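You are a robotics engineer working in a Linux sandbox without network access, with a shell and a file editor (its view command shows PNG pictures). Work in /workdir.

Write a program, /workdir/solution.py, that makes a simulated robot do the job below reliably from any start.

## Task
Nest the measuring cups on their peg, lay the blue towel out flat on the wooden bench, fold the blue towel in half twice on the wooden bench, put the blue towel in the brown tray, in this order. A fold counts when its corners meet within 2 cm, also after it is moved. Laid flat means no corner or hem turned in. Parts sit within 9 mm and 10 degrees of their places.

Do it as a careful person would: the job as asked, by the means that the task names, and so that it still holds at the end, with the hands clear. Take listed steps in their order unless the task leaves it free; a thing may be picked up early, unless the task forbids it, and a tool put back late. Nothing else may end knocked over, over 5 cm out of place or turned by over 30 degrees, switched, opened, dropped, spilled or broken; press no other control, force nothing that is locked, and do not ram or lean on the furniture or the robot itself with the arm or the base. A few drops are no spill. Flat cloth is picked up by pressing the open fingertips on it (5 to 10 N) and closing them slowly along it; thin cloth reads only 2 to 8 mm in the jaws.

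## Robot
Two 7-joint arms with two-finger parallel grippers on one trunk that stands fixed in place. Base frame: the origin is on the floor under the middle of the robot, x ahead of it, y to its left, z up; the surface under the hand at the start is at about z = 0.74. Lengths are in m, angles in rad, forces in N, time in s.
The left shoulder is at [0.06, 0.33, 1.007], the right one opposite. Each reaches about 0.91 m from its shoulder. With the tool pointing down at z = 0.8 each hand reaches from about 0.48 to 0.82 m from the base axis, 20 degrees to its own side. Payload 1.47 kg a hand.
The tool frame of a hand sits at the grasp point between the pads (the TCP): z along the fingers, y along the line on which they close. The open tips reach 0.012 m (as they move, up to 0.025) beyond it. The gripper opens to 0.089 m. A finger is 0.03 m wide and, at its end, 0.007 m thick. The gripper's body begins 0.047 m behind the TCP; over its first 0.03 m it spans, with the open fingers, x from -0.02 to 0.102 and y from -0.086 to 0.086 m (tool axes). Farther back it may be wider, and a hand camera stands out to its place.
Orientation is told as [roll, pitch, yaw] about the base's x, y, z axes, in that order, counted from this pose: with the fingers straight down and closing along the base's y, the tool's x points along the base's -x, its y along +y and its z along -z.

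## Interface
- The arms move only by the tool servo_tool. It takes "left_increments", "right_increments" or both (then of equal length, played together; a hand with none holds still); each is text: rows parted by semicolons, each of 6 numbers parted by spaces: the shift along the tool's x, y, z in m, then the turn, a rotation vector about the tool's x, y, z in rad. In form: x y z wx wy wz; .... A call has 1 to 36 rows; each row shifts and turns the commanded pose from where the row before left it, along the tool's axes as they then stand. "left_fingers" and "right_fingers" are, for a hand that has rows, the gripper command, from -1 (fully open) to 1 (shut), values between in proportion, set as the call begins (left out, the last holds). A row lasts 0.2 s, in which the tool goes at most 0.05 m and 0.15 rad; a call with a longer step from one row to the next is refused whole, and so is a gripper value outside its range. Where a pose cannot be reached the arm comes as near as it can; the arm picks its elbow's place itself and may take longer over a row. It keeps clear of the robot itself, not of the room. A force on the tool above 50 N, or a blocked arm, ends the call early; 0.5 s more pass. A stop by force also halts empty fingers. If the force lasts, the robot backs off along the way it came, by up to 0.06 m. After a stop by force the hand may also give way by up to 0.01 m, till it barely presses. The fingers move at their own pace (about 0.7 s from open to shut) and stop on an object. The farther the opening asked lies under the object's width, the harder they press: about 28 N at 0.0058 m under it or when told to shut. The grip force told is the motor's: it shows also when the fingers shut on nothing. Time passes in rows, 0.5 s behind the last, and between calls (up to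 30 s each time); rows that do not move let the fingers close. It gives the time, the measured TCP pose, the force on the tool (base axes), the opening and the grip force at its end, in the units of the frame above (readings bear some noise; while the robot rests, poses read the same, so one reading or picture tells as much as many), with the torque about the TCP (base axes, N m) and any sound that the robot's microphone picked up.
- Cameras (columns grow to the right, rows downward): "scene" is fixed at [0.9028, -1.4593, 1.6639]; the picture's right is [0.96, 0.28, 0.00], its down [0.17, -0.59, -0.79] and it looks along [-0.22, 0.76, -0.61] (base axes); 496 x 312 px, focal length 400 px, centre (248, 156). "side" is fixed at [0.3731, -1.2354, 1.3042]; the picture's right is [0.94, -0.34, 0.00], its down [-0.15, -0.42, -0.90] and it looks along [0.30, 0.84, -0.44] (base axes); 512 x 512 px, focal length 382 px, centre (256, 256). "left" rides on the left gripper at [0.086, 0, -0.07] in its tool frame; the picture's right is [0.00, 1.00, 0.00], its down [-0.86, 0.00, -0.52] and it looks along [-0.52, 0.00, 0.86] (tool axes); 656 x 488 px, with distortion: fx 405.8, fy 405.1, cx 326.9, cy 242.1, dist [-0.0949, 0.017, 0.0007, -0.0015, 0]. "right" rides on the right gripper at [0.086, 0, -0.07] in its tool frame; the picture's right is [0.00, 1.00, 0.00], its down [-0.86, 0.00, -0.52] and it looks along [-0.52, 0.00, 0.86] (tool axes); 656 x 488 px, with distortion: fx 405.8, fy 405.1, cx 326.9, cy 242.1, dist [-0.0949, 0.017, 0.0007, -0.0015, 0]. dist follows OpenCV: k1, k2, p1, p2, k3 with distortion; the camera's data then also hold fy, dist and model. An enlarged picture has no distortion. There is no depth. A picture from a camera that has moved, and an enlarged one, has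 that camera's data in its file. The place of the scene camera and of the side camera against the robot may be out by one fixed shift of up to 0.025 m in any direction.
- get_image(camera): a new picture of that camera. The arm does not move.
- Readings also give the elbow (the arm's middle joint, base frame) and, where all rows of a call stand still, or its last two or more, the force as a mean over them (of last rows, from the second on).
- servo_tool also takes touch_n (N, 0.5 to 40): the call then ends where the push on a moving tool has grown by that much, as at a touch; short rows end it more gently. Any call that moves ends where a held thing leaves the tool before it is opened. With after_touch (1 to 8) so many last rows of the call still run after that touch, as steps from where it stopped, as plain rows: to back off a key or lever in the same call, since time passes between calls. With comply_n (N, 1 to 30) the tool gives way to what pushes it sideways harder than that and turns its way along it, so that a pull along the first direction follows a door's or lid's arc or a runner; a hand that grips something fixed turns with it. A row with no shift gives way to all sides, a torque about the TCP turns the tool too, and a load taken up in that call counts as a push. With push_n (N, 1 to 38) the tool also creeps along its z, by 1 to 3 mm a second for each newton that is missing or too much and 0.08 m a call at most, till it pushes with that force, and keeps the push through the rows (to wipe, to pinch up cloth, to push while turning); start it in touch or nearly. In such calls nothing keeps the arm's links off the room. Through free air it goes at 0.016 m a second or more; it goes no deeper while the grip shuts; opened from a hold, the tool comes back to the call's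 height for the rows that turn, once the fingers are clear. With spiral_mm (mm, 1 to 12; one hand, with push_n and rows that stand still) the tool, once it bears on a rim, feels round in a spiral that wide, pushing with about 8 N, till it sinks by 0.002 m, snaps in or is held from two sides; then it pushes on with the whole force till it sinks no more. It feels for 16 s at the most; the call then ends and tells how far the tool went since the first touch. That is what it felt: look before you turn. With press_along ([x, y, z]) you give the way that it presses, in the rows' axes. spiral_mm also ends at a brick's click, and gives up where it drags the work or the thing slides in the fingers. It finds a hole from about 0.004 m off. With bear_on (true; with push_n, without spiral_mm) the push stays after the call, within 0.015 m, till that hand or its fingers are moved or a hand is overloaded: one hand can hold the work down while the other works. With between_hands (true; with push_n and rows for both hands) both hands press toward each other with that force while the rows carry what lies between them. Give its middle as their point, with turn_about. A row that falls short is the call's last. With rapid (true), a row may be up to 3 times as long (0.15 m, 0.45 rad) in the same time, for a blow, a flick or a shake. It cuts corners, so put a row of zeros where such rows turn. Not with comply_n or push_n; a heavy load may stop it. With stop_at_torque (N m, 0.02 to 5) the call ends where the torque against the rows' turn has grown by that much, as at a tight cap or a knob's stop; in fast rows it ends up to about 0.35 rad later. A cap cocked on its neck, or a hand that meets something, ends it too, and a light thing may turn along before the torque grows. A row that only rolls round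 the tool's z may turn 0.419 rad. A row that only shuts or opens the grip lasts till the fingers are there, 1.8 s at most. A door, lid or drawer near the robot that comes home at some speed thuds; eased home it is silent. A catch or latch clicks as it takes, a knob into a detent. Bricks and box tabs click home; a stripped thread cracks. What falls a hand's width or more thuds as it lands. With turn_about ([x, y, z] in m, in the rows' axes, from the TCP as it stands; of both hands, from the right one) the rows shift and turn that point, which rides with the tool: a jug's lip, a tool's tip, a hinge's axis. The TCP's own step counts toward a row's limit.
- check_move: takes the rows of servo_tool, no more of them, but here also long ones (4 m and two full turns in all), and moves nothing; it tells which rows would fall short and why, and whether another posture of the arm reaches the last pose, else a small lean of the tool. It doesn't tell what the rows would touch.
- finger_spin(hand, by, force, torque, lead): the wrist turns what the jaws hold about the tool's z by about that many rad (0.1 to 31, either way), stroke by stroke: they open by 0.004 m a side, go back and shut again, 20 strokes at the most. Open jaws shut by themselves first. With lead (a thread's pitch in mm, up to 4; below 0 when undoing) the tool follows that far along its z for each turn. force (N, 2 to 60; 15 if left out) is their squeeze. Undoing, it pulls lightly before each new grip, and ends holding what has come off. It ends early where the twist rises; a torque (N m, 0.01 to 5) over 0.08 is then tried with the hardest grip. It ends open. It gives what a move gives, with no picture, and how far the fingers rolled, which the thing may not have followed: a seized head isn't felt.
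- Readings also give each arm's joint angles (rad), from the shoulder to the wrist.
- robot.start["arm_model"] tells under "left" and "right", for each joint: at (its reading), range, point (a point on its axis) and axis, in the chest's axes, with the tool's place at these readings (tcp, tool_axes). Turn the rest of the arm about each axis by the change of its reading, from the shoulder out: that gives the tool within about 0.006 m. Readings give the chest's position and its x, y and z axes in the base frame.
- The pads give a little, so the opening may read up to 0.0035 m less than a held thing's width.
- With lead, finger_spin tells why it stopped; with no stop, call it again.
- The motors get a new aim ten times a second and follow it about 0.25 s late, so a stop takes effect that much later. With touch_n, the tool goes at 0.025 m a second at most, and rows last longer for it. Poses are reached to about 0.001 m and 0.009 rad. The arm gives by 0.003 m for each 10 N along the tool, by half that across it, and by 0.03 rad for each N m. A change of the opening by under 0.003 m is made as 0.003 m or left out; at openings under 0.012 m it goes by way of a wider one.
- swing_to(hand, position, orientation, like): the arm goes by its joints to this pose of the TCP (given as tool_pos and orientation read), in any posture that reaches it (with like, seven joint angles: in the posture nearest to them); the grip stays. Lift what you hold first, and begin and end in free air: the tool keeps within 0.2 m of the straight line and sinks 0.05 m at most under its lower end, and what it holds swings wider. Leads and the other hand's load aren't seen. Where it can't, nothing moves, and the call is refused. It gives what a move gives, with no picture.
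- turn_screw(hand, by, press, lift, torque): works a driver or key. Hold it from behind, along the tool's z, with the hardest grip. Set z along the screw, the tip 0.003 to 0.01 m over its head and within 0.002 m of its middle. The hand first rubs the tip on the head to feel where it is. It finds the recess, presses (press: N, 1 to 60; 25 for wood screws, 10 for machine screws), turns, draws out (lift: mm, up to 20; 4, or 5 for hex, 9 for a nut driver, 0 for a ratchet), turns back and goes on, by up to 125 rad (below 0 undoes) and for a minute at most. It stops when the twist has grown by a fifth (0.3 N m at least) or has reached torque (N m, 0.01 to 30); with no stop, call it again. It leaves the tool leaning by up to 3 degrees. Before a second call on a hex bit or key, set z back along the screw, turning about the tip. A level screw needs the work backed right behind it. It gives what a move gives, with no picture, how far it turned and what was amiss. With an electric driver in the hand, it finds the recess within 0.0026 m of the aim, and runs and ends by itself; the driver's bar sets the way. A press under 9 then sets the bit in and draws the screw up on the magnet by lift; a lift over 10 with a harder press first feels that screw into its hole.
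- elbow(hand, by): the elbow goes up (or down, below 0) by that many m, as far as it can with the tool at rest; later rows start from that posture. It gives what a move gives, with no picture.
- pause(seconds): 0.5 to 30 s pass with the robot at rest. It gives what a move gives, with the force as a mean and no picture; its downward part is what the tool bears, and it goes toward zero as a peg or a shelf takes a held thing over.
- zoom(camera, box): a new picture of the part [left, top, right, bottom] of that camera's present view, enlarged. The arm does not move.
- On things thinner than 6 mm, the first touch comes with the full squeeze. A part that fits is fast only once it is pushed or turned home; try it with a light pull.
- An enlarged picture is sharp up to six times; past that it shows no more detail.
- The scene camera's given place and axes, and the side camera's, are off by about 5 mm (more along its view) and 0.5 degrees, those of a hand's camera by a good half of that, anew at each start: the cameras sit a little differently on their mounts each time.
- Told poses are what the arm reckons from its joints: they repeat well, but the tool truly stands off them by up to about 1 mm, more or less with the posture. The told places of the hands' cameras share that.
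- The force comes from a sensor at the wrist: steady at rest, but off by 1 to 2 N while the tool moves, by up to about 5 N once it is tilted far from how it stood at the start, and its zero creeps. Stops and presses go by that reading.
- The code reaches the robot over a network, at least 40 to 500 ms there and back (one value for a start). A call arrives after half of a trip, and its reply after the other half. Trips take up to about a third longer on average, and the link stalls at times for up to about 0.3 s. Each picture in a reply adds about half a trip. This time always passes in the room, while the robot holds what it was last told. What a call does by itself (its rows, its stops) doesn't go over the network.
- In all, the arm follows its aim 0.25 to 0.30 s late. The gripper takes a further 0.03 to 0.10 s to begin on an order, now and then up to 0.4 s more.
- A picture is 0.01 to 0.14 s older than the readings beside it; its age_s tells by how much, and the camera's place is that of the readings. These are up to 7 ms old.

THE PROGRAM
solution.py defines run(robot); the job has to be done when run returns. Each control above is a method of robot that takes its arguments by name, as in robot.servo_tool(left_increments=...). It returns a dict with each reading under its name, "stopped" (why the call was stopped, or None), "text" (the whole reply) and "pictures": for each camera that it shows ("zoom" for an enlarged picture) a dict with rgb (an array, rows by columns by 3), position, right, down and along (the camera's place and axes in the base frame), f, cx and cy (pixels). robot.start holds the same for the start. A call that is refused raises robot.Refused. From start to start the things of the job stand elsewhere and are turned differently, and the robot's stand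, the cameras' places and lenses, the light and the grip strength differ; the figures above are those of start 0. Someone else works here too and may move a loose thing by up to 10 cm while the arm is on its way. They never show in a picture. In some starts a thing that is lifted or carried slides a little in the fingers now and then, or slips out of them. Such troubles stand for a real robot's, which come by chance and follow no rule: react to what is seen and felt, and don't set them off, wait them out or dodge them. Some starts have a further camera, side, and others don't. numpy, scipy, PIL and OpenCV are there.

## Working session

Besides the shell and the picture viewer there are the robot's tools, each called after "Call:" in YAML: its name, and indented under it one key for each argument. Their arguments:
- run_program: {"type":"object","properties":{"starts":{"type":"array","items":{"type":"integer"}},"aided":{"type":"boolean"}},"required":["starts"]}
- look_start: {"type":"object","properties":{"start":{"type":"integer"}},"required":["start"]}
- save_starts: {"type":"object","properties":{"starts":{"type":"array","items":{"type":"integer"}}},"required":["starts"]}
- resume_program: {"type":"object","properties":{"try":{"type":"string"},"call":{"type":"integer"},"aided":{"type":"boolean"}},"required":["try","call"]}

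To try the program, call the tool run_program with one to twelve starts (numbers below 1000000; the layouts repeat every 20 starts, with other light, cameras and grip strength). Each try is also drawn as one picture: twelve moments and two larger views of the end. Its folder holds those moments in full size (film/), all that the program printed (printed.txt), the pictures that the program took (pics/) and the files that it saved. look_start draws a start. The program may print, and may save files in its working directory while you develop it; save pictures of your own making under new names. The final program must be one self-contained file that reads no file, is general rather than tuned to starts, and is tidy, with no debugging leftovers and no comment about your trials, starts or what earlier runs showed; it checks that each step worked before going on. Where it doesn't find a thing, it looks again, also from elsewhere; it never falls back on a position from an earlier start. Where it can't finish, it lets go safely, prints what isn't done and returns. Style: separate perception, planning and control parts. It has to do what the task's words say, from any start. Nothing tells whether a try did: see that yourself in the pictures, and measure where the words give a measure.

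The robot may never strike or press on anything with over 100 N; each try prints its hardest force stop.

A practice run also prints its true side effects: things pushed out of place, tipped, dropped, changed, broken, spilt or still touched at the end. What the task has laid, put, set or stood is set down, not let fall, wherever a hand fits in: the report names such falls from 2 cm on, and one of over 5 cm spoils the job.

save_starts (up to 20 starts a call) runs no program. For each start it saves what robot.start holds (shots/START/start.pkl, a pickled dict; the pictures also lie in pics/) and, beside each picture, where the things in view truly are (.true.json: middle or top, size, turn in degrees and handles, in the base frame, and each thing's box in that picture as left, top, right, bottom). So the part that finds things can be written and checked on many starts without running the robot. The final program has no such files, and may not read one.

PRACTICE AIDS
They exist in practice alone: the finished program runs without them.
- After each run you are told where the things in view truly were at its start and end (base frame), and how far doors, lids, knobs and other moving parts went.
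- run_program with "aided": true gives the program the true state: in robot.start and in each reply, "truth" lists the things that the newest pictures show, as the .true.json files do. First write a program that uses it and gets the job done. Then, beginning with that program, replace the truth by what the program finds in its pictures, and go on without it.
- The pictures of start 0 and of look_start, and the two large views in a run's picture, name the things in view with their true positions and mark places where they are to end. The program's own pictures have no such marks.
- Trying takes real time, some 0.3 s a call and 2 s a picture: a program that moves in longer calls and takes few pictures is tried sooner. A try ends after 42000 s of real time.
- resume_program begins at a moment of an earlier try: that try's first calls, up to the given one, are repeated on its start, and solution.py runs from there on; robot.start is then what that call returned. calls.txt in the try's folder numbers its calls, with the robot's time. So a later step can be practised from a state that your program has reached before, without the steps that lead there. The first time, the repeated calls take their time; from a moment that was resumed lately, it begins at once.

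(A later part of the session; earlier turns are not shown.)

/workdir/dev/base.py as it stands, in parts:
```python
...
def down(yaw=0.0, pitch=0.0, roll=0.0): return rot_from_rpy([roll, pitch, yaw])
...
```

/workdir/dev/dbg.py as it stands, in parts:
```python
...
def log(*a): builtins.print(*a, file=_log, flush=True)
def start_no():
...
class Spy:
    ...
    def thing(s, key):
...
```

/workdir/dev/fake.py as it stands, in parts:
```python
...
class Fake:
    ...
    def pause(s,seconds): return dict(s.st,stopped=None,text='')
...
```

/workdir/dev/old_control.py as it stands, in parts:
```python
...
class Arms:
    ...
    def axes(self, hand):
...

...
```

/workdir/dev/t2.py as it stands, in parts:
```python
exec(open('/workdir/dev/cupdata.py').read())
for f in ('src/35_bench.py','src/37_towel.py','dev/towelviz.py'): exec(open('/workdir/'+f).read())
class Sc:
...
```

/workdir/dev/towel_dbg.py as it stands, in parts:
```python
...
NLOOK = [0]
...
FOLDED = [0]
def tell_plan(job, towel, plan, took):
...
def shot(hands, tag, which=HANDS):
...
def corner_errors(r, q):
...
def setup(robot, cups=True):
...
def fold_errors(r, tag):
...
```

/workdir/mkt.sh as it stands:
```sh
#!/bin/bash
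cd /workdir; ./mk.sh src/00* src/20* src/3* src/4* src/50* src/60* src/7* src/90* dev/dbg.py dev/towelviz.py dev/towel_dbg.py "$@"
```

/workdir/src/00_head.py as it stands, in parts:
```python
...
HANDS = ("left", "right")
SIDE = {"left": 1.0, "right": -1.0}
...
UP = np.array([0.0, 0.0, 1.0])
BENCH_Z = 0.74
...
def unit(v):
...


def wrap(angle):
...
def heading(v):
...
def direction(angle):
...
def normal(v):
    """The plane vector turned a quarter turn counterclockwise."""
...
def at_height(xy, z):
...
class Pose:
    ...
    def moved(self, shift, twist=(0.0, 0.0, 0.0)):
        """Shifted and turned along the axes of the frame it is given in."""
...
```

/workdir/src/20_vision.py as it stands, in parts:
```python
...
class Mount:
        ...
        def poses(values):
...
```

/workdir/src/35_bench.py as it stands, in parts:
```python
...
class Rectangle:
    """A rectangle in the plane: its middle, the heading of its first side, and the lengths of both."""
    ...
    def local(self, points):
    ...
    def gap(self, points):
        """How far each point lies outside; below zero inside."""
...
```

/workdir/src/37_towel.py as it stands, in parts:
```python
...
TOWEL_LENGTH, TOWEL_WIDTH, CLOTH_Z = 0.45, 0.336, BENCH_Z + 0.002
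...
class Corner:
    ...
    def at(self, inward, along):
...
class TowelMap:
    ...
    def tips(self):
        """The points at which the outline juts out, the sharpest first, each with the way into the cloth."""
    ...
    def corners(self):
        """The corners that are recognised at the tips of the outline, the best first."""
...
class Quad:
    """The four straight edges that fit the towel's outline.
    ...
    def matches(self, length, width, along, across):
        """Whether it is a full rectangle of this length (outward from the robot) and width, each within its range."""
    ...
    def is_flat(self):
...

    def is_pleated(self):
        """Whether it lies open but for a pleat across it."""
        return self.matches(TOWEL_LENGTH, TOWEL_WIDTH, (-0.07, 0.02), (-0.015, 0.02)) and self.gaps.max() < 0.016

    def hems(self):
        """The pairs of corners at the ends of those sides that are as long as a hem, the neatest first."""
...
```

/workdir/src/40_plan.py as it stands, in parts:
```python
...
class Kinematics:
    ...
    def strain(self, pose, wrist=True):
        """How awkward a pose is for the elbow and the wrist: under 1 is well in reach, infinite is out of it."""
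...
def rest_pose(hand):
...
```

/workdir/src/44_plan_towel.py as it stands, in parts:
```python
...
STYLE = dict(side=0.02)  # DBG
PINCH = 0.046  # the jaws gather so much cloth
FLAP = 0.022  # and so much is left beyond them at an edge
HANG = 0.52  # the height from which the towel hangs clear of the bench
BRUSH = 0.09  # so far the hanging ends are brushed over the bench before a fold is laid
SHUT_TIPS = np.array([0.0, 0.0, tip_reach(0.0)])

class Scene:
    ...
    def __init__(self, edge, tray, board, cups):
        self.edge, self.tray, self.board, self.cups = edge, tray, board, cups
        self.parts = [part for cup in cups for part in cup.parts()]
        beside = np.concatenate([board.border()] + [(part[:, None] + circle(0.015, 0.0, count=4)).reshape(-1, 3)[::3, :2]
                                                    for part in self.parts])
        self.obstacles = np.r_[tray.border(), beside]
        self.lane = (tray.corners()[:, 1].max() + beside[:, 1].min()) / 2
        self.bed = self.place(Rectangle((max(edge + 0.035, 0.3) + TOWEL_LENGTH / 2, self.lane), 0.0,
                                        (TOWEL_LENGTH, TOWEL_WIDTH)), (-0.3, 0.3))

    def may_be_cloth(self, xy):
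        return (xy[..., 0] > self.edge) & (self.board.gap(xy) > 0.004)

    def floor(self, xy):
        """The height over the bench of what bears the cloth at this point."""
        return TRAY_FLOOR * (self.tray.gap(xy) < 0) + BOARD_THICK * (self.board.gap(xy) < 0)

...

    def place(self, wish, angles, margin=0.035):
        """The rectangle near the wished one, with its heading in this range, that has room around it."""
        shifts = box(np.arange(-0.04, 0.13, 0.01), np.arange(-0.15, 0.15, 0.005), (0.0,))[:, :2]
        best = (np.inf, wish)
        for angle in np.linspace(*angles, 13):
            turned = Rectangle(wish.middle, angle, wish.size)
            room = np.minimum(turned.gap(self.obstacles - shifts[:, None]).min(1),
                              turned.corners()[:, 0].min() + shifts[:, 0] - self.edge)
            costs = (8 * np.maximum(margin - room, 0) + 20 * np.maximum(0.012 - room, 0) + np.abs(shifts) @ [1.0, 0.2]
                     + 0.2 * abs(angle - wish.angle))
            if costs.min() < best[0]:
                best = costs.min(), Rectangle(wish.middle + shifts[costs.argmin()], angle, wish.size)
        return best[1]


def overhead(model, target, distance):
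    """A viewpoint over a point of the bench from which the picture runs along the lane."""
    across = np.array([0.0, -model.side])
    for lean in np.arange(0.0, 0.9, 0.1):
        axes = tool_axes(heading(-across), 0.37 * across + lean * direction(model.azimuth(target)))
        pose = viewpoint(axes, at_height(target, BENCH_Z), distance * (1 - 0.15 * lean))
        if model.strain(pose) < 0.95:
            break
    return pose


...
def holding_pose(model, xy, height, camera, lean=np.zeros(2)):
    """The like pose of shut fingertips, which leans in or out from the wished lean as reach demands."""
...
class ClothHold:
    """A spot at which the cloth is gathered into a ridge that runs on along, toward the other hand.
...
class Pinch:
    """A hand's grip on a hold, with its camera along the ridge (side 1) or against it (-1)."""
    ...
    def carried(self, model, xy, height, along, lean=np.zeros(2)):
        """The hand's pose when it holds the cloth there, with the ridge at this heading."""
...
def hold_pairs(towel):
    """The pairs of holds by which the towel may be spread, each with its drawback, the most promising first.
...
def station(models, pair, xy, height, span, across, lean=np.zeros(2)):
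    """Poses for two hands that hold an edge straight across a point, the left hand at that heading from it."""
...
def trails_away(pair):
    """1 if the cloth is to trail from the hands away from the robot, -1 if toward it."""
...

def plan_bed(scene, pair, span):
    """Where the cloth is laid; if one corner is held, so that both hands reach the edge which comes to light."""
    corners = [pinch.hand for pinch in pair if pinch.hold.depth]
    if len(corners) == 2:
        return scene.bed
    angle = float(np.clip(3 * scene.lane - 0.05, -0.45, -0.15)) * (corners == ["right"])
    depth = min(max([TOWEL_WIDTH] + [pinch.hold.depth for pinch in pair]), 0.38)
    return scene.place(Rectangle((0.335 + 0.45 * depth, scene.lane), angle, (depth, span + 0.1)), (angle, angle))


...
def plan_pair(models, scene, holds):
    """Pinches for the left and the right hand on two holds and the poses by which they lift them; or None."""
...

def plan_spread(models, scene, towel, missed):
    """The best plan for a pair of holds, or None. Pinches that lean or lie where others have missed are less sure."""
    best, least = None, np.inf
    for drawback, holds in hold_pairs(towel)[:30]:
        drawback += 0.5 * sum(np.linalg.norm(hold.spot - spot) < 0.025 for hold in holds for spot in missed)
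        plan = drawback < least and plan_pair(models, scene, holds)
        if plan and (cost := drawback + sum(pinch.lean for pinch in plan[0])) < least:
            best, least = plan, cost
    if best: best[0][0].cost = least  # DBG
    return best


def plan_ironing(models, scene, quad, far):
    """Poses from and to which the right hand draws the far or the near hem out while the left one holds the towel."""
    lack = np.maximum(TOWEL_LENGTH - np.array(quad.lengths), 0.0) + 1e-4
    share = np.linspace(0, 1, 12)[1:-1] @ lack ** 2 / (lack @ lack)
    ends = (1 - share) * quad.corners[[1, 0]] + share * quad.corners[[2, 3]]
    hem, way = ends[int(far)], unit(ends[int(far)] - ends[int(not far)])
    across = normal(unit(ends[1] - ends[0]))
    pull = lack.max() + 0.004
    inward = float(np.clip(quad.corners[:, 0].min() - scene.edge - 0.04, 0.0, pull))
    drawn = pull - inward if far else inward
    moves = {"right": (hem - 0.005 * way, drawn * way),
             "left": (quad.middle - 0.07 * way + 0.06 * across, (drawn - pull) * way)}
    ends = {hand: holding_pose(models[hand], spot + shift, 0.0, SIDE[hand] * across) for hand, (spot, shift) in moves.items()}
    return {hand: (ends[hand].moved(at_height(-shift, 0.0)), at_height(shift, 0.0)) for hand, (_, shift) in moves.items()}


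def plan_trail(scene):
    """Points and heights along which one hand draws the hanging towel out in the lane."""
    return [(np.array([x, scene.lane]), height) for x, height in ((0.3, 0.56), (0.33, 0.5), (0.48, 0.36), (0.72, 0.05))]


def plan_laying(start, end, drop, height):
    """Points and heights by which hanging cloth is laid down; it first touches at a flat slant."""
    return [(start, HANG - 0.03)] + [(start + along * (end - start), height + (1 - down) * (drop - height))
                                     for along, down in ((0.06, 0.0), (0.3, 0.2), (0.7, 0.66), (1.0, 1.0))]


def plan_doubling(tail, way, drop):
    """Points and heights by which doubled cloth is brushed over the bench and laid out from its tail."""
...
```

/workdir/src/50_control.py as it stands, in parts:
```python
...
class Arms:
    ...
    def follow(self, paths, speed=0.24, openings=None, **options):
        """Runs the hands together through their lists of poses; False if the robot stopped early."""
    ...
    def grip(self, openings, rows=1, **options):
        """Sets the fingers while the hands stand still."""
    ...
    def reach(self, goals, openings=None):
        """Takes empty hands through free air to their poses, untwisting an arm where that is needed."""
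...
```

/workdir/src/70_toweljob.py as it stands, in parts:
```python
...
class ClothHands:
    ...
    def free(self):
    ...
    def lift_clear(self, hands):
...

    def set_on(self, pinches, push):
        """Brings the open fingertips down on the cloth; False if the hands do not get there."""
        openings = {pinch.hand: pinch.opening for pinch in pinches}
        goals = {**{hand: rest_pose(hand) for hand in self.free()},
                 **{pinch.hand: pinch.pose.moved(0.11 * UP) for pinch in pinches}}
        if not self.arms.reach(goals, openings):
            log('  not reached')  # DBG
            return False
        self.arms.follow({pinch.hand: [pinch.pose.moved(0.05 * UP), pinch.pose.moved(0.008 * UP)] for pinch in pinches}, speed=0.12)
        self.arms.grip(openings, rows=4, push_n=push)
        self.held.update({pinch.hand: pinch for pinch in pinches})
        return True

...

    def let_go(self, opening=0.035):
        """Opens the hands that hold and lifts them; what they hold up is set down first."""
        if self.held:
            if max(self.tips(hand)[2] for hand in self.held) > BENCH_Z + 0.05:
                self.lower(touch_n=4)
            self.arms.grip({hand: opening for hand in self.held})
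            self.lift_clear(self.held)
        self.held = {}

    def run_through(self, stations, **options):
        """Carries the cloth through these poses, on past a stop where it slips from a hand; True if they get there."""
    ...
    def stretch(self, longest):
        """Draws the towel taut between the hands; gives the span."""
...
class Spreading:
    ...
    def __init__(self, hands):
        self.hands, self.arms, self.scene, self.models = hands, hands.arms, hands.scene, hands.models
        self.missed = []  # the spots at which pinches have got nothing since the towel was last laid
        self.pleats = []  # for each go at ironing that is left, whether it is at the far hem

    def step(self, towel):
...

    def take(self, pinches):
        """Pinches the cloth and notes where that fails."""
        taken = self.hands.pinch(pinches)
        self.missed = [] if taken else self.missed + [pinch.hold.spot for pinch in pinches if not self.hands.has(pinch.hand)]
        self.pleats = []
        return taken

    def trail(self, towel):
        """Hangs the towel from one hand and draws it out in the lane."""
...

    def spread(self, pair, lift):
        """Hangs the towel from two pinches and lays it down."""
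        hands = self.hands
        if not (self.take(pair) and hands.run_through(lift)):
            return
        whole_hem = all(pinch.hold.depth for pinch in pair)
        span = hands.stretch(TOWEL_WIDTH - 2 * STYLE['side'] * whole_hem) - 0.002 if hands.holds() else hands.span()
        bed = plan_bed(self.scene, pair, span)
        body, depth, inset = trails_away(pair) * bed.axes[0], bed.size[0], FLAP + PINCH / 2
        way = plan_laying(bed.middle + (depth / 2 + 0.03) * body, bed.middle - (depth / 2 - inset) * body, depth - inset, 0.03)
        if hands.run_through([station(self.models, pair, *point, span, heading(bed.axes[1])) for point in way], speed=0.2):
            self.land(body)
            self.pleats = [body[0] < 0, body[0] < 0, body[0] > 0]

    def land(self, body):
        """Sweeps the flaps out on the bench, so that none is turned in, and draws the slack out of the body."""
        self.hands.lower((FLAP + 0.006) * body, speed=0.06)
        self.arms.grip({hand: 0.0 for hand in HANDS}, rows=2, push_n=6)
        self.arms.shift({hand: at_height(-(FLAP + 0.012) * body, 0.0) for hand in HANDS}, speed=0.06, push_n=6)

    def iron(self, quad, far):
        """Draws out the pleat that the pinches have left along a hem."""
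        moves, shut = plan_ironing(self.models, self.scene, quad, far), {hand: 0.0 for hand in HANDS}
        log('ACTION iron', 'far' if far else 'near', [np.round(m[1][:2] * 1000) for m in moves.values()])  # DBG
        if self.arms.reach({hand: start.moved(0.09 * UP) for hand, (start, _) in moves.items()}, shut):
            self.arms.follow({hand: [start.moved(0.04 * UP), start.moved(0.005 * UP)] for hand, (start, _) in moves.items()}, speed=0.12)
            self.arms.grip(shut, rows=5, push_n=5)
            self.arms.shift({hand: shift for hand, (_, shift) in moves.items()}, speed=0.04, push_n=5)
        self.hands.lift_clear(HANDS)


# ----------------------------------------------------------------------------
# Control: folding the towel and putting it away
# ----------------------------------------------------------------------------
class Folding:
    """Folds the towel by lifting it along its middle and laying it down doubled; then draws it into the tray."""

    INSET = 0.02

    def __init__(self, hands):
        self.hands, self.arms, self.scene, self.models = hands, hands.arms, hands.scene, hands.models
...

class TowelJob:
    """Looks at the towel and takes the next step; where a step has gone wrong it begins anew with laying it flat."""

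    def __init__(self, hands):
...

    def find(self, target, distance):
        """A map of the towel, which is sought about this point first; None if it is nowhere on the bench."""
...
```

```bash
cd /workdir; cp -r src src_bak_034; python3 - <<'E'
import re
p='src/44_plan_towel.py'; s=open(p).read()
def rep(a,b,n=1):
    global s
    assert s.count(a)>=1,a
    s=s.replace(a,b) if n==0 else s.replace(a,b,n)
def between(a,b,new):
    global s
    i=s.index(a); j=s.index(b,i) if b else len(s); s=s[:i]+new+s[j:]
rep('BRUSH = 0.09  # so far the hanging ends are brushed over the bench before a fold is laid\n','STAND_FRONT = 0.16  # between the robot\'s stand and the bench is a gap, into which cloth can hang\n')
between('        self.lane = (tray','    def may_be_cloth','''        self.lane = (tray.corners()[:, 1].max() + beside[:, 1].min()) / 2
        self.bed = self.place(Rectangle((edge + 0.04 + TOWEL_LENGTH / 2, self.lane + 0.04), 0.0,
                                        (TOWEL_LENGTH + 0.04, TOWEL_WIDTH)), np.linspace(-0.1, 0.1, 9))
        self.over_gap = self.in_lane(max(-0.05, STAND_FRONT + 0.018 - edge))

    def in_lane(self, distance):
        """The point of the bed's middle line that lies so far from the bench's edge."""
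        return self.bed.at([(self.edge - self.bed.middle[0]) / self.bed.axes[0, 0] + distance, 0.0])

''')
between('    def place(self, wish','def overhead','''    def place(self, wish, angles):
        """The rectangle to the left or right of the wished one, at one of these headings, that has room around it."""
        def cost(place):
            room = place.gap(self.obstacles).min()
            return (8 * max(0.035 - room, 0) + 20 * max(0.012 - room, 0)
                    + 0.2 * (abs(place.middle[1] - wish.middle[1]) + abs(place.angle - wish.angle)))

        return min((Rectangle(wish.middle + [0.0, shift], angle, wish.size)
                    for shift, angle in product(np.arange(-0.15, 0.15, 0.005), angles)), key=cost)


''')
rep("(depth, span + 0.1)), (angle, angle))","(depth, span + 0.1)), [angle])")
rep('''        if plan and (cost := drawback + sum(pinch.lean for pinch in plan[0])) < least:
''','''        if plan and (cost := drawback + sum(pinch.lean for pinch in plan[0]) - 0.3 * is_last_go(plan[0])) < least + 0.3 * (best is not None) - 0.3 * (best is not None):
''')
between('def plan_spread','def plan_trail','''def plan_spread(models, scene, towel, missed):
    """The best plan for a pair of holds, or None. Pinches that lean or lie where others have missed are less sure."""
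    best, least = None, np.inf
    for drawback, holds in hold_pairs(towel)[:30]:
        drawback += 0.5 * sum(np.linalg.norm(hold.spot - spot) < 0.025 for hold in holds for spot in missed)
        plan = drawback < least and plan_pair(models, scene, holds)
        if plan:
            cost = drawback + sum(pinch.lean for pinch in plan[0]) + 0.4 * (is_hem(plan[0]) and trails_away(plan[0]) < 0)
            if cost < least:
                best, least = plan, cost
    if best: best[0][0].cost = least  # DBG
    return best


def plan_laying(models, pair, span, bed, start, end, lean=np.zeros(2)):
    """Poses by which hanging cloth is laid down in a bed; it first touches at a flat slant."""
    drop, across = bed.size[0] - FLAP - PINCH / 2, heading(bed.axes[1])
    for start in np.linspace(start, bed.middle, 12):
        stations = [station(models, pair, start + along * (end - start), height, span, across, along ** 3 * lean)
                    for along, height in ((0.0, HANG - 0.03), (0.06, drop), (0.3, 0.8 * drop), (0.7, 0.35 * drop), (1.0, 0.03))]
        if all(models[hand].strain(poses[hand], wrist=False) < 1.0 for poses in stations[:3] for hand in HANDS):
            break
    return stations


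def plan_smoothing(models, scene, towel, far):
    """For each hand, the pose in which it presses its corner of the far or the near hem, and how it draws it from there.

    The far hem is drawn till the whole towel is on the bench; the near one is only set square.
    """
    quad = Quad(towel)
    way = unit(quad.middles[3] - quad.middles[1])
    hem, outward = (quad.middles[3], way) if far else (quad.middles[1], -way)
    pull = scene.edge + 0.04 + TOWEL_LENGTH - hem[0] if far else 0.005
    moves = {}
    for hand, k in zip(HANDS, (0, 3) if far else (1, 2)):
        aside = SIDE[hand] * normal(way)
        spot = quad.corners[k] - (0.01 + max(quad.gaps[k] - 0.018, 0.0)) * (outward + 1.2 * aside)
        shift = hem + pull * outward + min(TOWEL_WIDTH, quad.sides[1 + 2 * far] + 0.04) / 2 * aside - quad.corners[k]
        end = holding_pose(models[hand], spot + shift, 0.0, -aside)
        moves[hand] = (end.moved(at_height(-shift, 0.0)), at_height(outward + 0.6 * aside, 0.0), at_height(shift, 0.0))
    return moves


''')
i=s.index('def plan_laying(start, end, drop'); s=s[:i]+'''def plan_doubling(models, scene, pair, span, drop, end):
    """Poses by which doubled cloth is let down into the gap and drawn over the bench's edge, which wipes its ends flat."""
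    way, square = scene.bed.axes[0], np.pi / 2
    return [station(models, pair, point, height, span, across, -lean * way) for point, height, across, lean in (
        (scene.over_gap, drop + 0.04, square, 0.45), (scene.over_gap, 0.05, square, 0.45),
        (scene.in_lane(0.05), 0.04, square, 0.4), (scene.in_lane(end - 0.03), 0.03, square + scene.bed.angle, 0.35),
        (scene.in_lane(end), 0.014, square + scene.bed.angle, 0.35))]


def plan_drag(spot, way, tray):
    """Points, heights and headings by which the folded towel is turned and drawn, fold first, over the rim into the tray."""
    into, pivot = -tray.axes[1], spot - 0.12 * way
    path = [(pivot + 0.12 * direction(angle), 0.035, angle)
            for angle in heading(way) + np.linspace(0.0, wrap(heading(into) - heading(way)), 7)[1:]]
    start, end = path[-1][0], tray.middle + (TOWEL_WIDTH / 4 - 0.02) * into
    lead, t = np.linalg.norm(end - start) / 3 * into, np.linspace(0, 1, 11)[1:, None]
    points = np.hstack([(1 - t) ** 3, 3 * t * (1 - t) ** 2, 3 * t * t * (1 - t), t ** 3]) @ [start, start + 0.3 * lead, end - 1.6 * lead, end]
    path += [(point, 0.0, heading(into)) for point in points]
    past_rim = [tray.size[1] / 2 - tray.local(point)[1] for point, _, _ in path]
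    heights = np.interp(past_rim, (-0.14, -0.06, 0.03, 0.12, past_rim[-1]), (0.035, 0.085, 0.085, 0.045, 0.024))
    return [(point, height, angle) for (point, _, angle), height in zip(path, heights)]
'''
rep('''def plan_bed(''','''def is_hem(pair):
    return all(pinch.hold.depth for pinch in pair)


def plan_bed(''')
rep('''    corners = [pinch.hand for pinch in pair if pinch.hold.depth]
    if len(corners) == 2:
        return scene.bed
    angle = float(np.clip(3 * scene.lane - 0.05, -0.45, -0.15)) * (corners == ["right"])
''','''    if is_hem(pair):
        return Rectangle(scene.bed.middle, scene.bed.angle, (TOWEL_LENGTH, TOWEL_WIDTH))
    angle = float(np.clip(3 * scene.lane - 0.05, -0.45, -0.15)) * (pair[1].hold.depth > 0)
''')
open(p,'w').write(s)

p='src/70_toweljob.py'; s=open(p).read()
between('    def set_on(self','    def let_go','''    def hover(self, pinches):
        """Brings the open fingertips low over the cloth; False if the hands do not get there."""
        goals = {**{hand: rest_pose(hand) for hand in self.free()},
                 **{pinch.hand: pinch.pose.moved(0.11 * UP) for pinch in pinches}}
        return self.arms.reach(goals, {pinch.hand: pinch.opening for pinch in pinches})

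    def set_on(self, pinches, push):
        self.arms.follow({pinch.hand: [pinch.pose.moved(0.04 * UP), pinch.pose.moved(0.007 * UP)] for pinch in pinches}, speed=0.12)
        self.arms.grip({pinch.hand: pinch.opening for pinch in pinches}, rows=4, push_n=push)
        self.held.update({pinch.hand: pinch for pinch in pinches})

    def gather(self, pinches):
        """Presses the open fingertips on the cloth and shuts them along it."""
        self.set_on(pinches, 8)
        if STYLE['two']:  # DBG
            self.arms.grip({pinch.hand: 0.015 for pinch in pinches}, rows=2, push_n=8)
        self.arms.grip({pinch.hand: 0.0 for pinch in pinches}, rows=3, push_n=3 if STYLE['two'] else 8)

    def pinch(self, pinches):
        """Pinches the cloth with one hand or two; True if every hand has some."""
        if not self.hover(pinches):
            log('  not reached')  # DBG
            return False
        self.gather(pinches)
        self.arms.shift({pinch.hand: 0.012 * UP for pinch in pinches}, speed=0.1)
        log('  PINCH', {pinch.hand: self.arms.opening(pinch.hand) for pinch in pinches}, [self.arms.state[pinch.hand + '_gripper_force'] for pinch in pinches])  # DBG
        return self.holds()

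    def lower(self, height, shift=(0.0, 0.0), **options):
        """Brings the hands that hold down to this height over the bench."""
        return self.arms.shift({hand: at_height(shift, min(BENCH_Z + height - self.tips(hand)[2], 0.0)) for hand in self.held}, **options)

''')
rep('''            if max(self.tips(hand)[2] for hand in self.held) > BENCH_Z + 0.05:
                self.lower(touch_n=4)
''','''            if max(self.tips(hand)[2] for hand in self.held) > BENCH_Z + 0.06:
                self.lower(0.11)
                self.lower(0.02, touch_n=4)
''')
between('        self.pleats = []  # for each','    def take(','''        self.hems = []  # the hems that are still to be smoothed: True for the far one

    def step(self, towel):
        """One go at the towel."""
        if self.hems and (self.hems[0] or Quad(towel).is_open()):
            return self.smooth(towel, self.hems.pop(0))
        self.hems = []
        t = time.time()  # DBG
        plan = len(self.missed) < 6 and plan_spread(self.models, self.scene, towel, self.missed)
        tell_plan(self, towel, plan, time.time() - t)  # DBG
        if plan:
            self.spread(*plan)
        else:
            self.trail(towel)
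        self.hands.let_go()

''')
rep("        self.pleats = []\n        return taken","        return taken")
between('    def spread(self','class TowelJob','''    def spread(self, pair, lift):
        """Hangs the towel from two pinches and lays it down."""
        hands, inset = self.hands, FLAP + PINCH / 2
        if not (self.take(pair) and hands.run_through(lift)):
            return
        span = hands.stretch(TOWEL_WIDTH - 2 * STYLE['side'] * is_hem(pair)) - 0.002 if hands.holds() else hands.span()
        bed = plan_bed(self.scene, pair, span)
        body, depth = trails_away(pair) * bed.axes[0], bed.size[0]
        if is_hem(pair) and trails_away(pair) > 0 and hands.holds():
            way = plan_laying(self.models, pair, span, bed, bed.middle + 0.21 * body, self.scene.over_gap, -0.5 * body)
            self.hems = [True, False] * hands.run_through(way, speed=0.2)
            self.arms.robot.towel()  # DBG
        elif hands.run_through(plan_laying(self.models, pair, span, bed, bed.middle + (depth / 2 + 0.03) * body,
                                           bed.middle - (depth / 2 - inset) * body), speed=0.2):
            hands.lower(0.004, (FLAP + 0.006) * body, speed=0.06)
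            self.arms.grip({hand: 0.0 for hand in HANDS}, rows=2, push_n=6)
            self.arms.shift({hand: at_height(-(FLAP + 0.012) * body, 0.0) for hand in HANDS}, speed=0.06, push_n=6)

    def smooth(self, towel, far):
        """Strokes both corners of a hem flat and draws them into place under the fingertips."""
        arms, shut = self.arms, {hand: 0.0 for hand in HANDS}
        moves = plan_smoothing(self.models, self.scene, towel, far)
        log('ACTION smooth', 'far' if far else 'near', [np.round(m[2][:2] * 1000) for m in moves.values()])  # DBG
        if arms.reach({hand: pose.moved(0.09 * UP - 0.035 * out) for hand, (pose, out, _) in moves.items()}, shut):
            arms.follow({hand: [pose.moved(0.03 * UP - 0.035 * out), pose.moved(0.007 * UP - 0.035 * out), pose.moved(0.007 * UP)]
                         for hand, (pose, out, _) in moves.items()}, speed=0.1)
            arms.grip(shut, rows=5, push_n=5)
            arms.shift({hand: shift for hand, (_, _, shift) in moves.items()}, speed=0.05, push_n=5)
        self.hands.lift_clear(HANDS)


# ----------------------------------------------------------------------------
# Control: folding the towel and putting it away
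# ----------------------------------------------------------------------------
class Folding:
    """Folds the towel by lifting it along its middle and laying it down doubled; then draws it into the tray."""

    def __init__(self, hands):
        self.hands, self.arms, self.scene, self.models = hands, hands.arms, hands.scene, hands.models

    @staticmethod
    def pair(ends, insets, sides):
        """Pinches at both ends of a line, the left hand's first."""
        line = unit(ends[1] - ends[0])
        return [Pinch(hand, ClothHold(end + SIDE[hand] * inset * line, SIDE[hand] * line, normal(line)), side)
                for hand, end, inset, side in zip(HANDS, ends, insets, sides)]

    def first(self, quad):
        log('ACTION fold1')  # DBG
        pair = self.pair(quad.middles[[0, 2]], (0.02, 0.02), (1, 1))
        if self.hands.pinch(pair):
            self.lay(pair, TOWEL_LENGTH / 2, 0.055)
        self.hands.let_go()
        return self.scene.in_lane(0.055 + TOWEL_LENGTH / 4)

    def second(self, quad):
        """The fold is lifted first, which raises a ridge in both layers for the pinch at the open side."""
        hands, arms = self.hands, self.arms
        log('ACTION fold2', STYLE)  # DBG
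        closed, opened = pair = self.pair(quad.middles[[3, 1]], (0.02, 0.035), (-1, 1))
        if hands.hover(pair):
            arms.follow({pinch.hand: [pinch.pose.moved(0.04 * UP)] for pinch in pair}, speed=0.12)
            hands.gather([closed])
            rise = STYLE['tent']
            arms.shift({closed.hand: at_height(closed.hold.along * rise ** 2 / 0.36, rise)}, speed=0.1)
            shot(hands, 'tent', ['right'])  # DBG
            hands.gather([opened])
            log('  PINCH', {h: arms.opening(h) for h in HANDS}, [arms.state[h + '_gripper_force'] for h in HANDS]); shot(hands, 'both', ['right'])  # DBG
            if hands.holds():
                self.lay(pair, TOWEL_WIDTH / 2, 0.14)
        hands.let_go()
        return self.scene.in_lane(0.14 + TOWEL_WIDTH / 4)

    def lay(self, pair, length, tail):
        """Lifts the pinched towel and lays it down doubled, so long, with its ends so far from the bench's edge."""
        hands, way = self.hands, self.scene.bed.axes[0]
        drop, span = length - PINCH / 2, hands.span() - 0.003
        middle, across = (pair[0].hold.spot + pair[1].hold.spot) / 2, heading(pair[1].hold.along)
        stations = plan_doubling(self.models, self.scene, pair, span, drop, tail + drop)
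        lift = [station(self.models, pair, middle, height, span, across) for height in (0.09, drop + 0.04)]
        halfway = station(self.models, pair, (middle + self.scene.over_gap) / 2, drop + 0.04, span, (across + np.pi / 2) / 2, -0.2 * way)
        if hands.run_through(lift + [halfway] + stations[:1], speed=0.12):
            self.arms.pause(1.0)
            peek(hands, 'hang')  # DBG
            hands.run_through(stations[1:2], speed=0.1); peek(hands, 'dip')  # DBG
            hands.run_through(stations[2:], speed=0.1)
            peek(hands, 'laid')  # DBG
            self.arms.grip({hand: 0.04 for hand in HANDS})
            self.arms.shift({hand: at_height(0.035 * way, 0.01) for hand in HANDS}, speed=0.08)
        hands.let_go(0.04)

    def put_away(self, quad):
        """Scoops up the middle of the last fold and draws the towel after it."""
        hands, arms, tray = self.hands, self.arms, self.scene.tray
        edge = unit(quad.corners[0] - quad.corners[3])
        way = -normal(edge)
        spot = quad.middles[3] - 0.0075 * way
        pinch = Pinch("right", ClothHold(spot, edge, -way), 1, 0.045, -STYLE['scoop'] * way, 0.0)
        log('ACTION carry', spot, way)  # DBG
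        if hands.hover([pinch]):
            hands.set_on([pinch], 5)
            for opening in (0.03, 0.016, 0.0):
                shift = pinch.pose.axes[:, 1] * np.sign(-pinch.pose.axes[:2, 1] @ way) * (arms.opening("right") - opening) / 2
                arms.follow({"right": [arms.aim["right"].moved(shift * [1, 1, 0])] * (1 if opening else 3)}, openings={"right": opening}, push_n=5)
            arms.shift({"right": 0.02 * UP}, speed=0.1)
            log('  PINCH', arms.opening('right'))  # DBG
            shot(hands, 'scooped', ['right'])  # DBG
            if arms.opening("right") > 0.0015:
                path = plan_drag(hands.tips("right")[:2], way, tray)
                hands.run_through([{"right": pinch.carried(self.models["right"], xy, height, angle + np.pi / 2, -0.3 * direction(angle))}
                                   for xy, height, angle in path], speed=0.08)
                peek(hands, 'dragged')  # DBG
                arms.grip({"right": 0.03})
                arms.shift({"right": at_height(-0.012 * tray.axes[1], 0.015)}, speed=0.08)
        hands.let_go(0.03)
        return tray.middle


''')
open(p,'w').write(s)

p='src/37_towel.py'; s=open(p).read()
rep('''    def is_pleated(self):
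        """Whether it lies open but for a pleat across it."""
        return self.matches(TOWEL_LENGTH, TOWEL_WIDTH, (-0.07, 0.02), (-0.015, 0.02)) and self.gaps.max() < 0.016
''','''    def is_open(self):
        """Whether it lies open but for wrinkles and curled corners."""
        return self.matches(TOWEL_LENGTH, TOWEL_WIDTH, (-0.03, 0.02), (-0.03, 0.02)) and self.gaps.max() < 0.022
''')
open(p,'w').write(s)
E
cat >> dev/towel_dbg.py <<'E'

def frame_errors(K):
    """Corners relative to their mean, along the hands' line (y) and across it."""
    return np.round((K - K.mean(0) * [1, 1, 0] - [0, 0, 0.741]) * 1000).astype(int).tolist()
def peek(hands, tag):
    r = hands.arms.robot
    if type(r._r).__name__ == 'Fake': return
    p = np.mean([hands.tips(h) for h in hands.held], 0) - [0.03 * (tag in ('laid',)), 0, 0.09 * (tag in ('hang',))]
    d = r.start['pictures']['scene']; v = p - d['position']; z = v @ d['along']
    u, w = d['cx'] + d['f'] * (v @ d['right']) / z, d['cy'] + d['f'] * (v @ d['down']) / z
    box = [int(max(u - 62, 0)), int(max(w - 44, 0))]; box += [box[0] + 124, box[1] + 88]
    try:
        im = r.zoom(camera='scene', box=box)['pictures']['zoom']['rgb'][:, :, ::-1]
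        im = cv2.resize(im, (460, 326), interpolation=cv2.INTER_AREA); cv2.putText(im, tag, (3, 30), 0, 0.45, (0, 255, 255), 1)
        PEEKS.append(tag); cv2.imwrite('peek_%02d.png' % len(PEEKS), im)
    except Exception as e: log('peek failed', e)
    t = r.thing('towel')
    if t: log('  PEEK', len(PEEKS), tag, np.array(t['own_corners']).mean(0), frame_errors(np.array(t['own_corners'])))
PEEKS = []
E
cat > dev/run_t6.py <<'E'
def run(robot):
    r, arms, eyes, hands = setup(robot, type(robot).__name__ != 'Fake')
    job, t0, n, scene = TowelJob(hands), r.t, start_no(), hands.scene
    STYLE.update(side=0.02, two=n % 2, tent=(0.08, 0.05)[n // 2 % 2], scoop=(0.22, 0.5)[n // 4 % 2]); log('STYLE', STYLE)
    stage, target, gos = None, scene.bed.middle, 0
    while r.t < t0 + (520 if stage is None else 650):
        FOLDED[0] = stage is not None
        towel = job.find(target, 0.58 if stage in (None, 1) else 0.45)
        if not towel: return log('LOST')
        q = Quad(towel)
        if stage: fold_errors(r, ('fold1', 'fold2', 'tray')[stage - 1])
        elif towel.area > 0.88 * 0.1512: corner_errors(r, q); log('RESULT flat', q.is_flat(), q.is_open(), 'look', NLOOK[0], 't', r.t - t0)
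        if stage is None and not job.spreading.hems and (q.is_flat() or q.is_open() and gos >= 4):
            stage, target, gos = 1, job.folding.first(q), 0
        elif stage == 1 and 0.068 < towel.area < 0.088:
            stage, target = 2, job.folding.second(q)
        elif stage == 2 and 0.034 < towel.area < 0.046:
            stage, target = 3, job.folding.put_away(q)
        else:
            gos += bool(job.spreading.hems)
            job.spreading.step(towel); stage, target = None, scene.bed.middle
E
./mkt.sh dev/run_t6.py; P=030_start1/pics; timeout 500 python3 dev/fake.py 030_start1 $P/015_right.png $P/131_right.png $P/055_right.png $P/197_right.png $P/282_right.png $P/301_right.png; grep -v '^#' tmp/fake_start1/log.txt | cut -c1-200 | head -60
```

```text
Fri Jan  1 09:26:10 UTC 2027
SCENE edge 0.264 lane -0.058 [ 0.529 -0.043] 0.0
STYLE {'side': 0.02, 'two': 1, 'tent': 0.08, 'scoop': 0.22}
LOOK 1 call 13 t=14 held [] area 0.290 open None [] None
ACTION blind 0.96 best 0.85 ['', ''] faces [-1, -1] lean [np.float64(0.0), np.float64(0.0)] took 0.8
  PINCH {'left': 0.0035, 'right': 0.0035} [0.0, 0.1]
  SPAN 0.336 of 0.336 [0. 0. 0.] [0. 0. 0.]
LOOK 2 call 30 t=48 held [] area 0.612 open None [('0.84', '')] None
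ACTION edge 0.30 best -0.24 ['', ''] faces [-1, -1] lean [np.float64(0.0), np.float64(0.0)] took 1.0
  PINCH {'left': 0.0035, 'right': 0.0035} [0.0, 0.1]
  SPAN 0.336 of 0.336 [0. 0. 0.] [0. 0. 0.]
LOOK 3 call 47 t=81 held [] area 0.638 open None [('0.98', ''), ('0.93', '')] None
ACTION hem -0.42 best -0.42 ['', ''] faces [1, 1] lean [np.float64(0.0), np.float64(0.0)] took 0.1
  PINCH {'left': 0.0035, 'right': 0.0035} [0.0, 0.1]
  SPAN 0.296 of 0.296 [0. 0. 0.] [0. 0. 0.]
LOOK 4 call 62 t=108 held [] area 0.998 open None [('0.97', ''), ('0.95', ''), ('0.97', '')] None
  QUAD sides [0.454 0.335 0.454 0.334] gaps [24.  3. 11.  6.] len [450 454 454 454 454 452 454 454 456 456] wid [332 336 334 332 334 333 336 334 334 338]
RESULT flat False False look 4 t 99.49999999999999
ACTION smooth far [array([5., 1.]), array([ 1., -1.])]
LOOK 5 call 69 t=119 held [] area 1.009 open None [('0.98', ''), ('0.94', ''), ('0.98', ''), ('0.96', '')] None
  QUAD sides [0.458 0.335 0.458 0.333] gaps [10.  8. 10.  8.] len [456 458 458 456 458 458 458 458 458 460] wid [334 336 332 334 334 332 334 334 336 338]
RESULT flat True True look 5 t 110.69999999999999
ACTION smooth near [array([-2.,  0.]), array([-8., -0.])]
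LOOK 6 call 76 t=131 held [] area 0.521 open None [('0.98', ''), ('0.97', ''), ('0.75', ''), ('0.74', '')] None
ACTION hem -0.97 best -0.97 ['', ''] faces [1, 1] lean [np.float64(0.0), np.float64(0.0)] took 0.1
  PINCH {'left': 0.0035, 'right': 0.0035} [0.0, 0.1]
  SPAN 0.296 of 0.296 [0. 0. 0.] [0. 0. 0.]
LOOK 7 call 91 t=154 held [] area 0.290 open None [] None
ACTION smooth far [array([260., -82.]), array([143., -98.])]
LOOK 8 call 99 t=176 held [] area 0.612 open None [('0.84', '')] None
ACTION edge 0.30 best -0.24 ['', ''] faces [-1, -1] lean [np.float64(0.0), np.float64(0.0)] took 1.0
  PINCH {'left': 0.0035, 'right': 0.0035} [0.0, 0.1]
  SPAN 0.336 of 0.336 [0. 0. 0.] [0. 0. 0.]
LOOK 9 call 116 t=209 held [] area 0.638 open None [('0.98', ''), ('0.93', '')] None
ACTION hem -0.42 best -0.42 ['', ''] faces [1, 1] lean [np.float64(0.0), np.float64(0.0)] took 0.1
  PINCH {'left': 0.0035, 'right': 0.0035} [0.0, 0.1]
  SPAN 0.296 of 0.296 [0. 0. 0.] [0. 0. 0.]
LOOK 10 call 131 t=236 held [] area 0.998 open None [('0.97', ''), ('0.95', ''), ('0.97', '')] None
  QUAD sides [0.454 0.335 0.454 0.334] gaps [24.  3. 11.  6.] len [450 454 454 454 454 452 454 454 456 456] wid [332 336 334 332 334 333 336 334 334 338]
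RESULT flat False False look 10 t 227.1
ACTION smooth far [array([5., 1.]), array([ 1., -1.])]
LOOK 11 call 138 t=247 held [] area 1.009 open None [('0.98', ''), ('0.94', ''), ('0.98', ''), ('0.96', '')] None
  QUAD sides [0.458 0.335 0.458 0.333] gaps [10.  8. 10.  8.] len [456 458 458 456 458 458 458 458 458 460] wid [334 336 332 334 334 332 334 334 336 338]
RESULT flat True True look 11 t 238.5
ACTION smooth near [array([-2.,  0.]), array([-8., -0.])]
LOOK 12 call 145 t=259 held [] area 0.521 open None [('0.98', ''), ('0.97', ''), ('0.75', ''), ('0.74', '')] None
ACTION hem -0.97 best -0.97 ['', ''] faces [1, 1] lean [np.float64(0.0), np.float64(0.0)] took 0.1
  PINCH {'left': 0.0035, 'right': 0.0035} [0.0, 0.1]
  SPAN 0.296 of 0.296 [0. 0. 0.] [0. 0. 0.]
LOOK 13 call 160 t=281 held [] area 0.290 open None [] None
ACTION smooth far [array([260., -82.]), array([143., -98.])]
LOOK 14 call 168 t=304 held [] area 0.612 open None [('0.84', '')] None
ACTION edge 0.30 best -0.24 ['', ''] faces [-1, -1] lean [np.float64(0.0), np.float64(0.0)] took 1.0
  PINCH {'left': 0.0035, 'right': 0.0035} [0.0, 0.1]
  SPAN 0.336 of 0.336 [0. 0. 0.] [0. 0. 0.]
LOOK 15 call 185 t=336 held [] area 0.638 open None [('0.98', ''), ('0.93', '')] None
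ACTION hem -0.42 best -0.42 ['', ''] faces [1, 1] lean [np.float64(0.0), np.float64(0.0)] took 0.1
  PINCH {'left': 0.0035, 'right': 0.0035} [0.0, 0.1]
  SPAN 0.296 of 0.296 [0. 0. 0.] [0. 0. 0.]
LOOK 16 call 200 t=364 held [] area 0.998 open None [('0.97', ''), ('0.95', ''), ('0.97', '')] None
  QUAD sides [0.454 0.335 0.454 0.334] gaps [24.  3. 11.  6.] len [450 454 454 454 454 452 454 454 456 456] wid [332 336 334 332 334 333 336 334 334 338]
```

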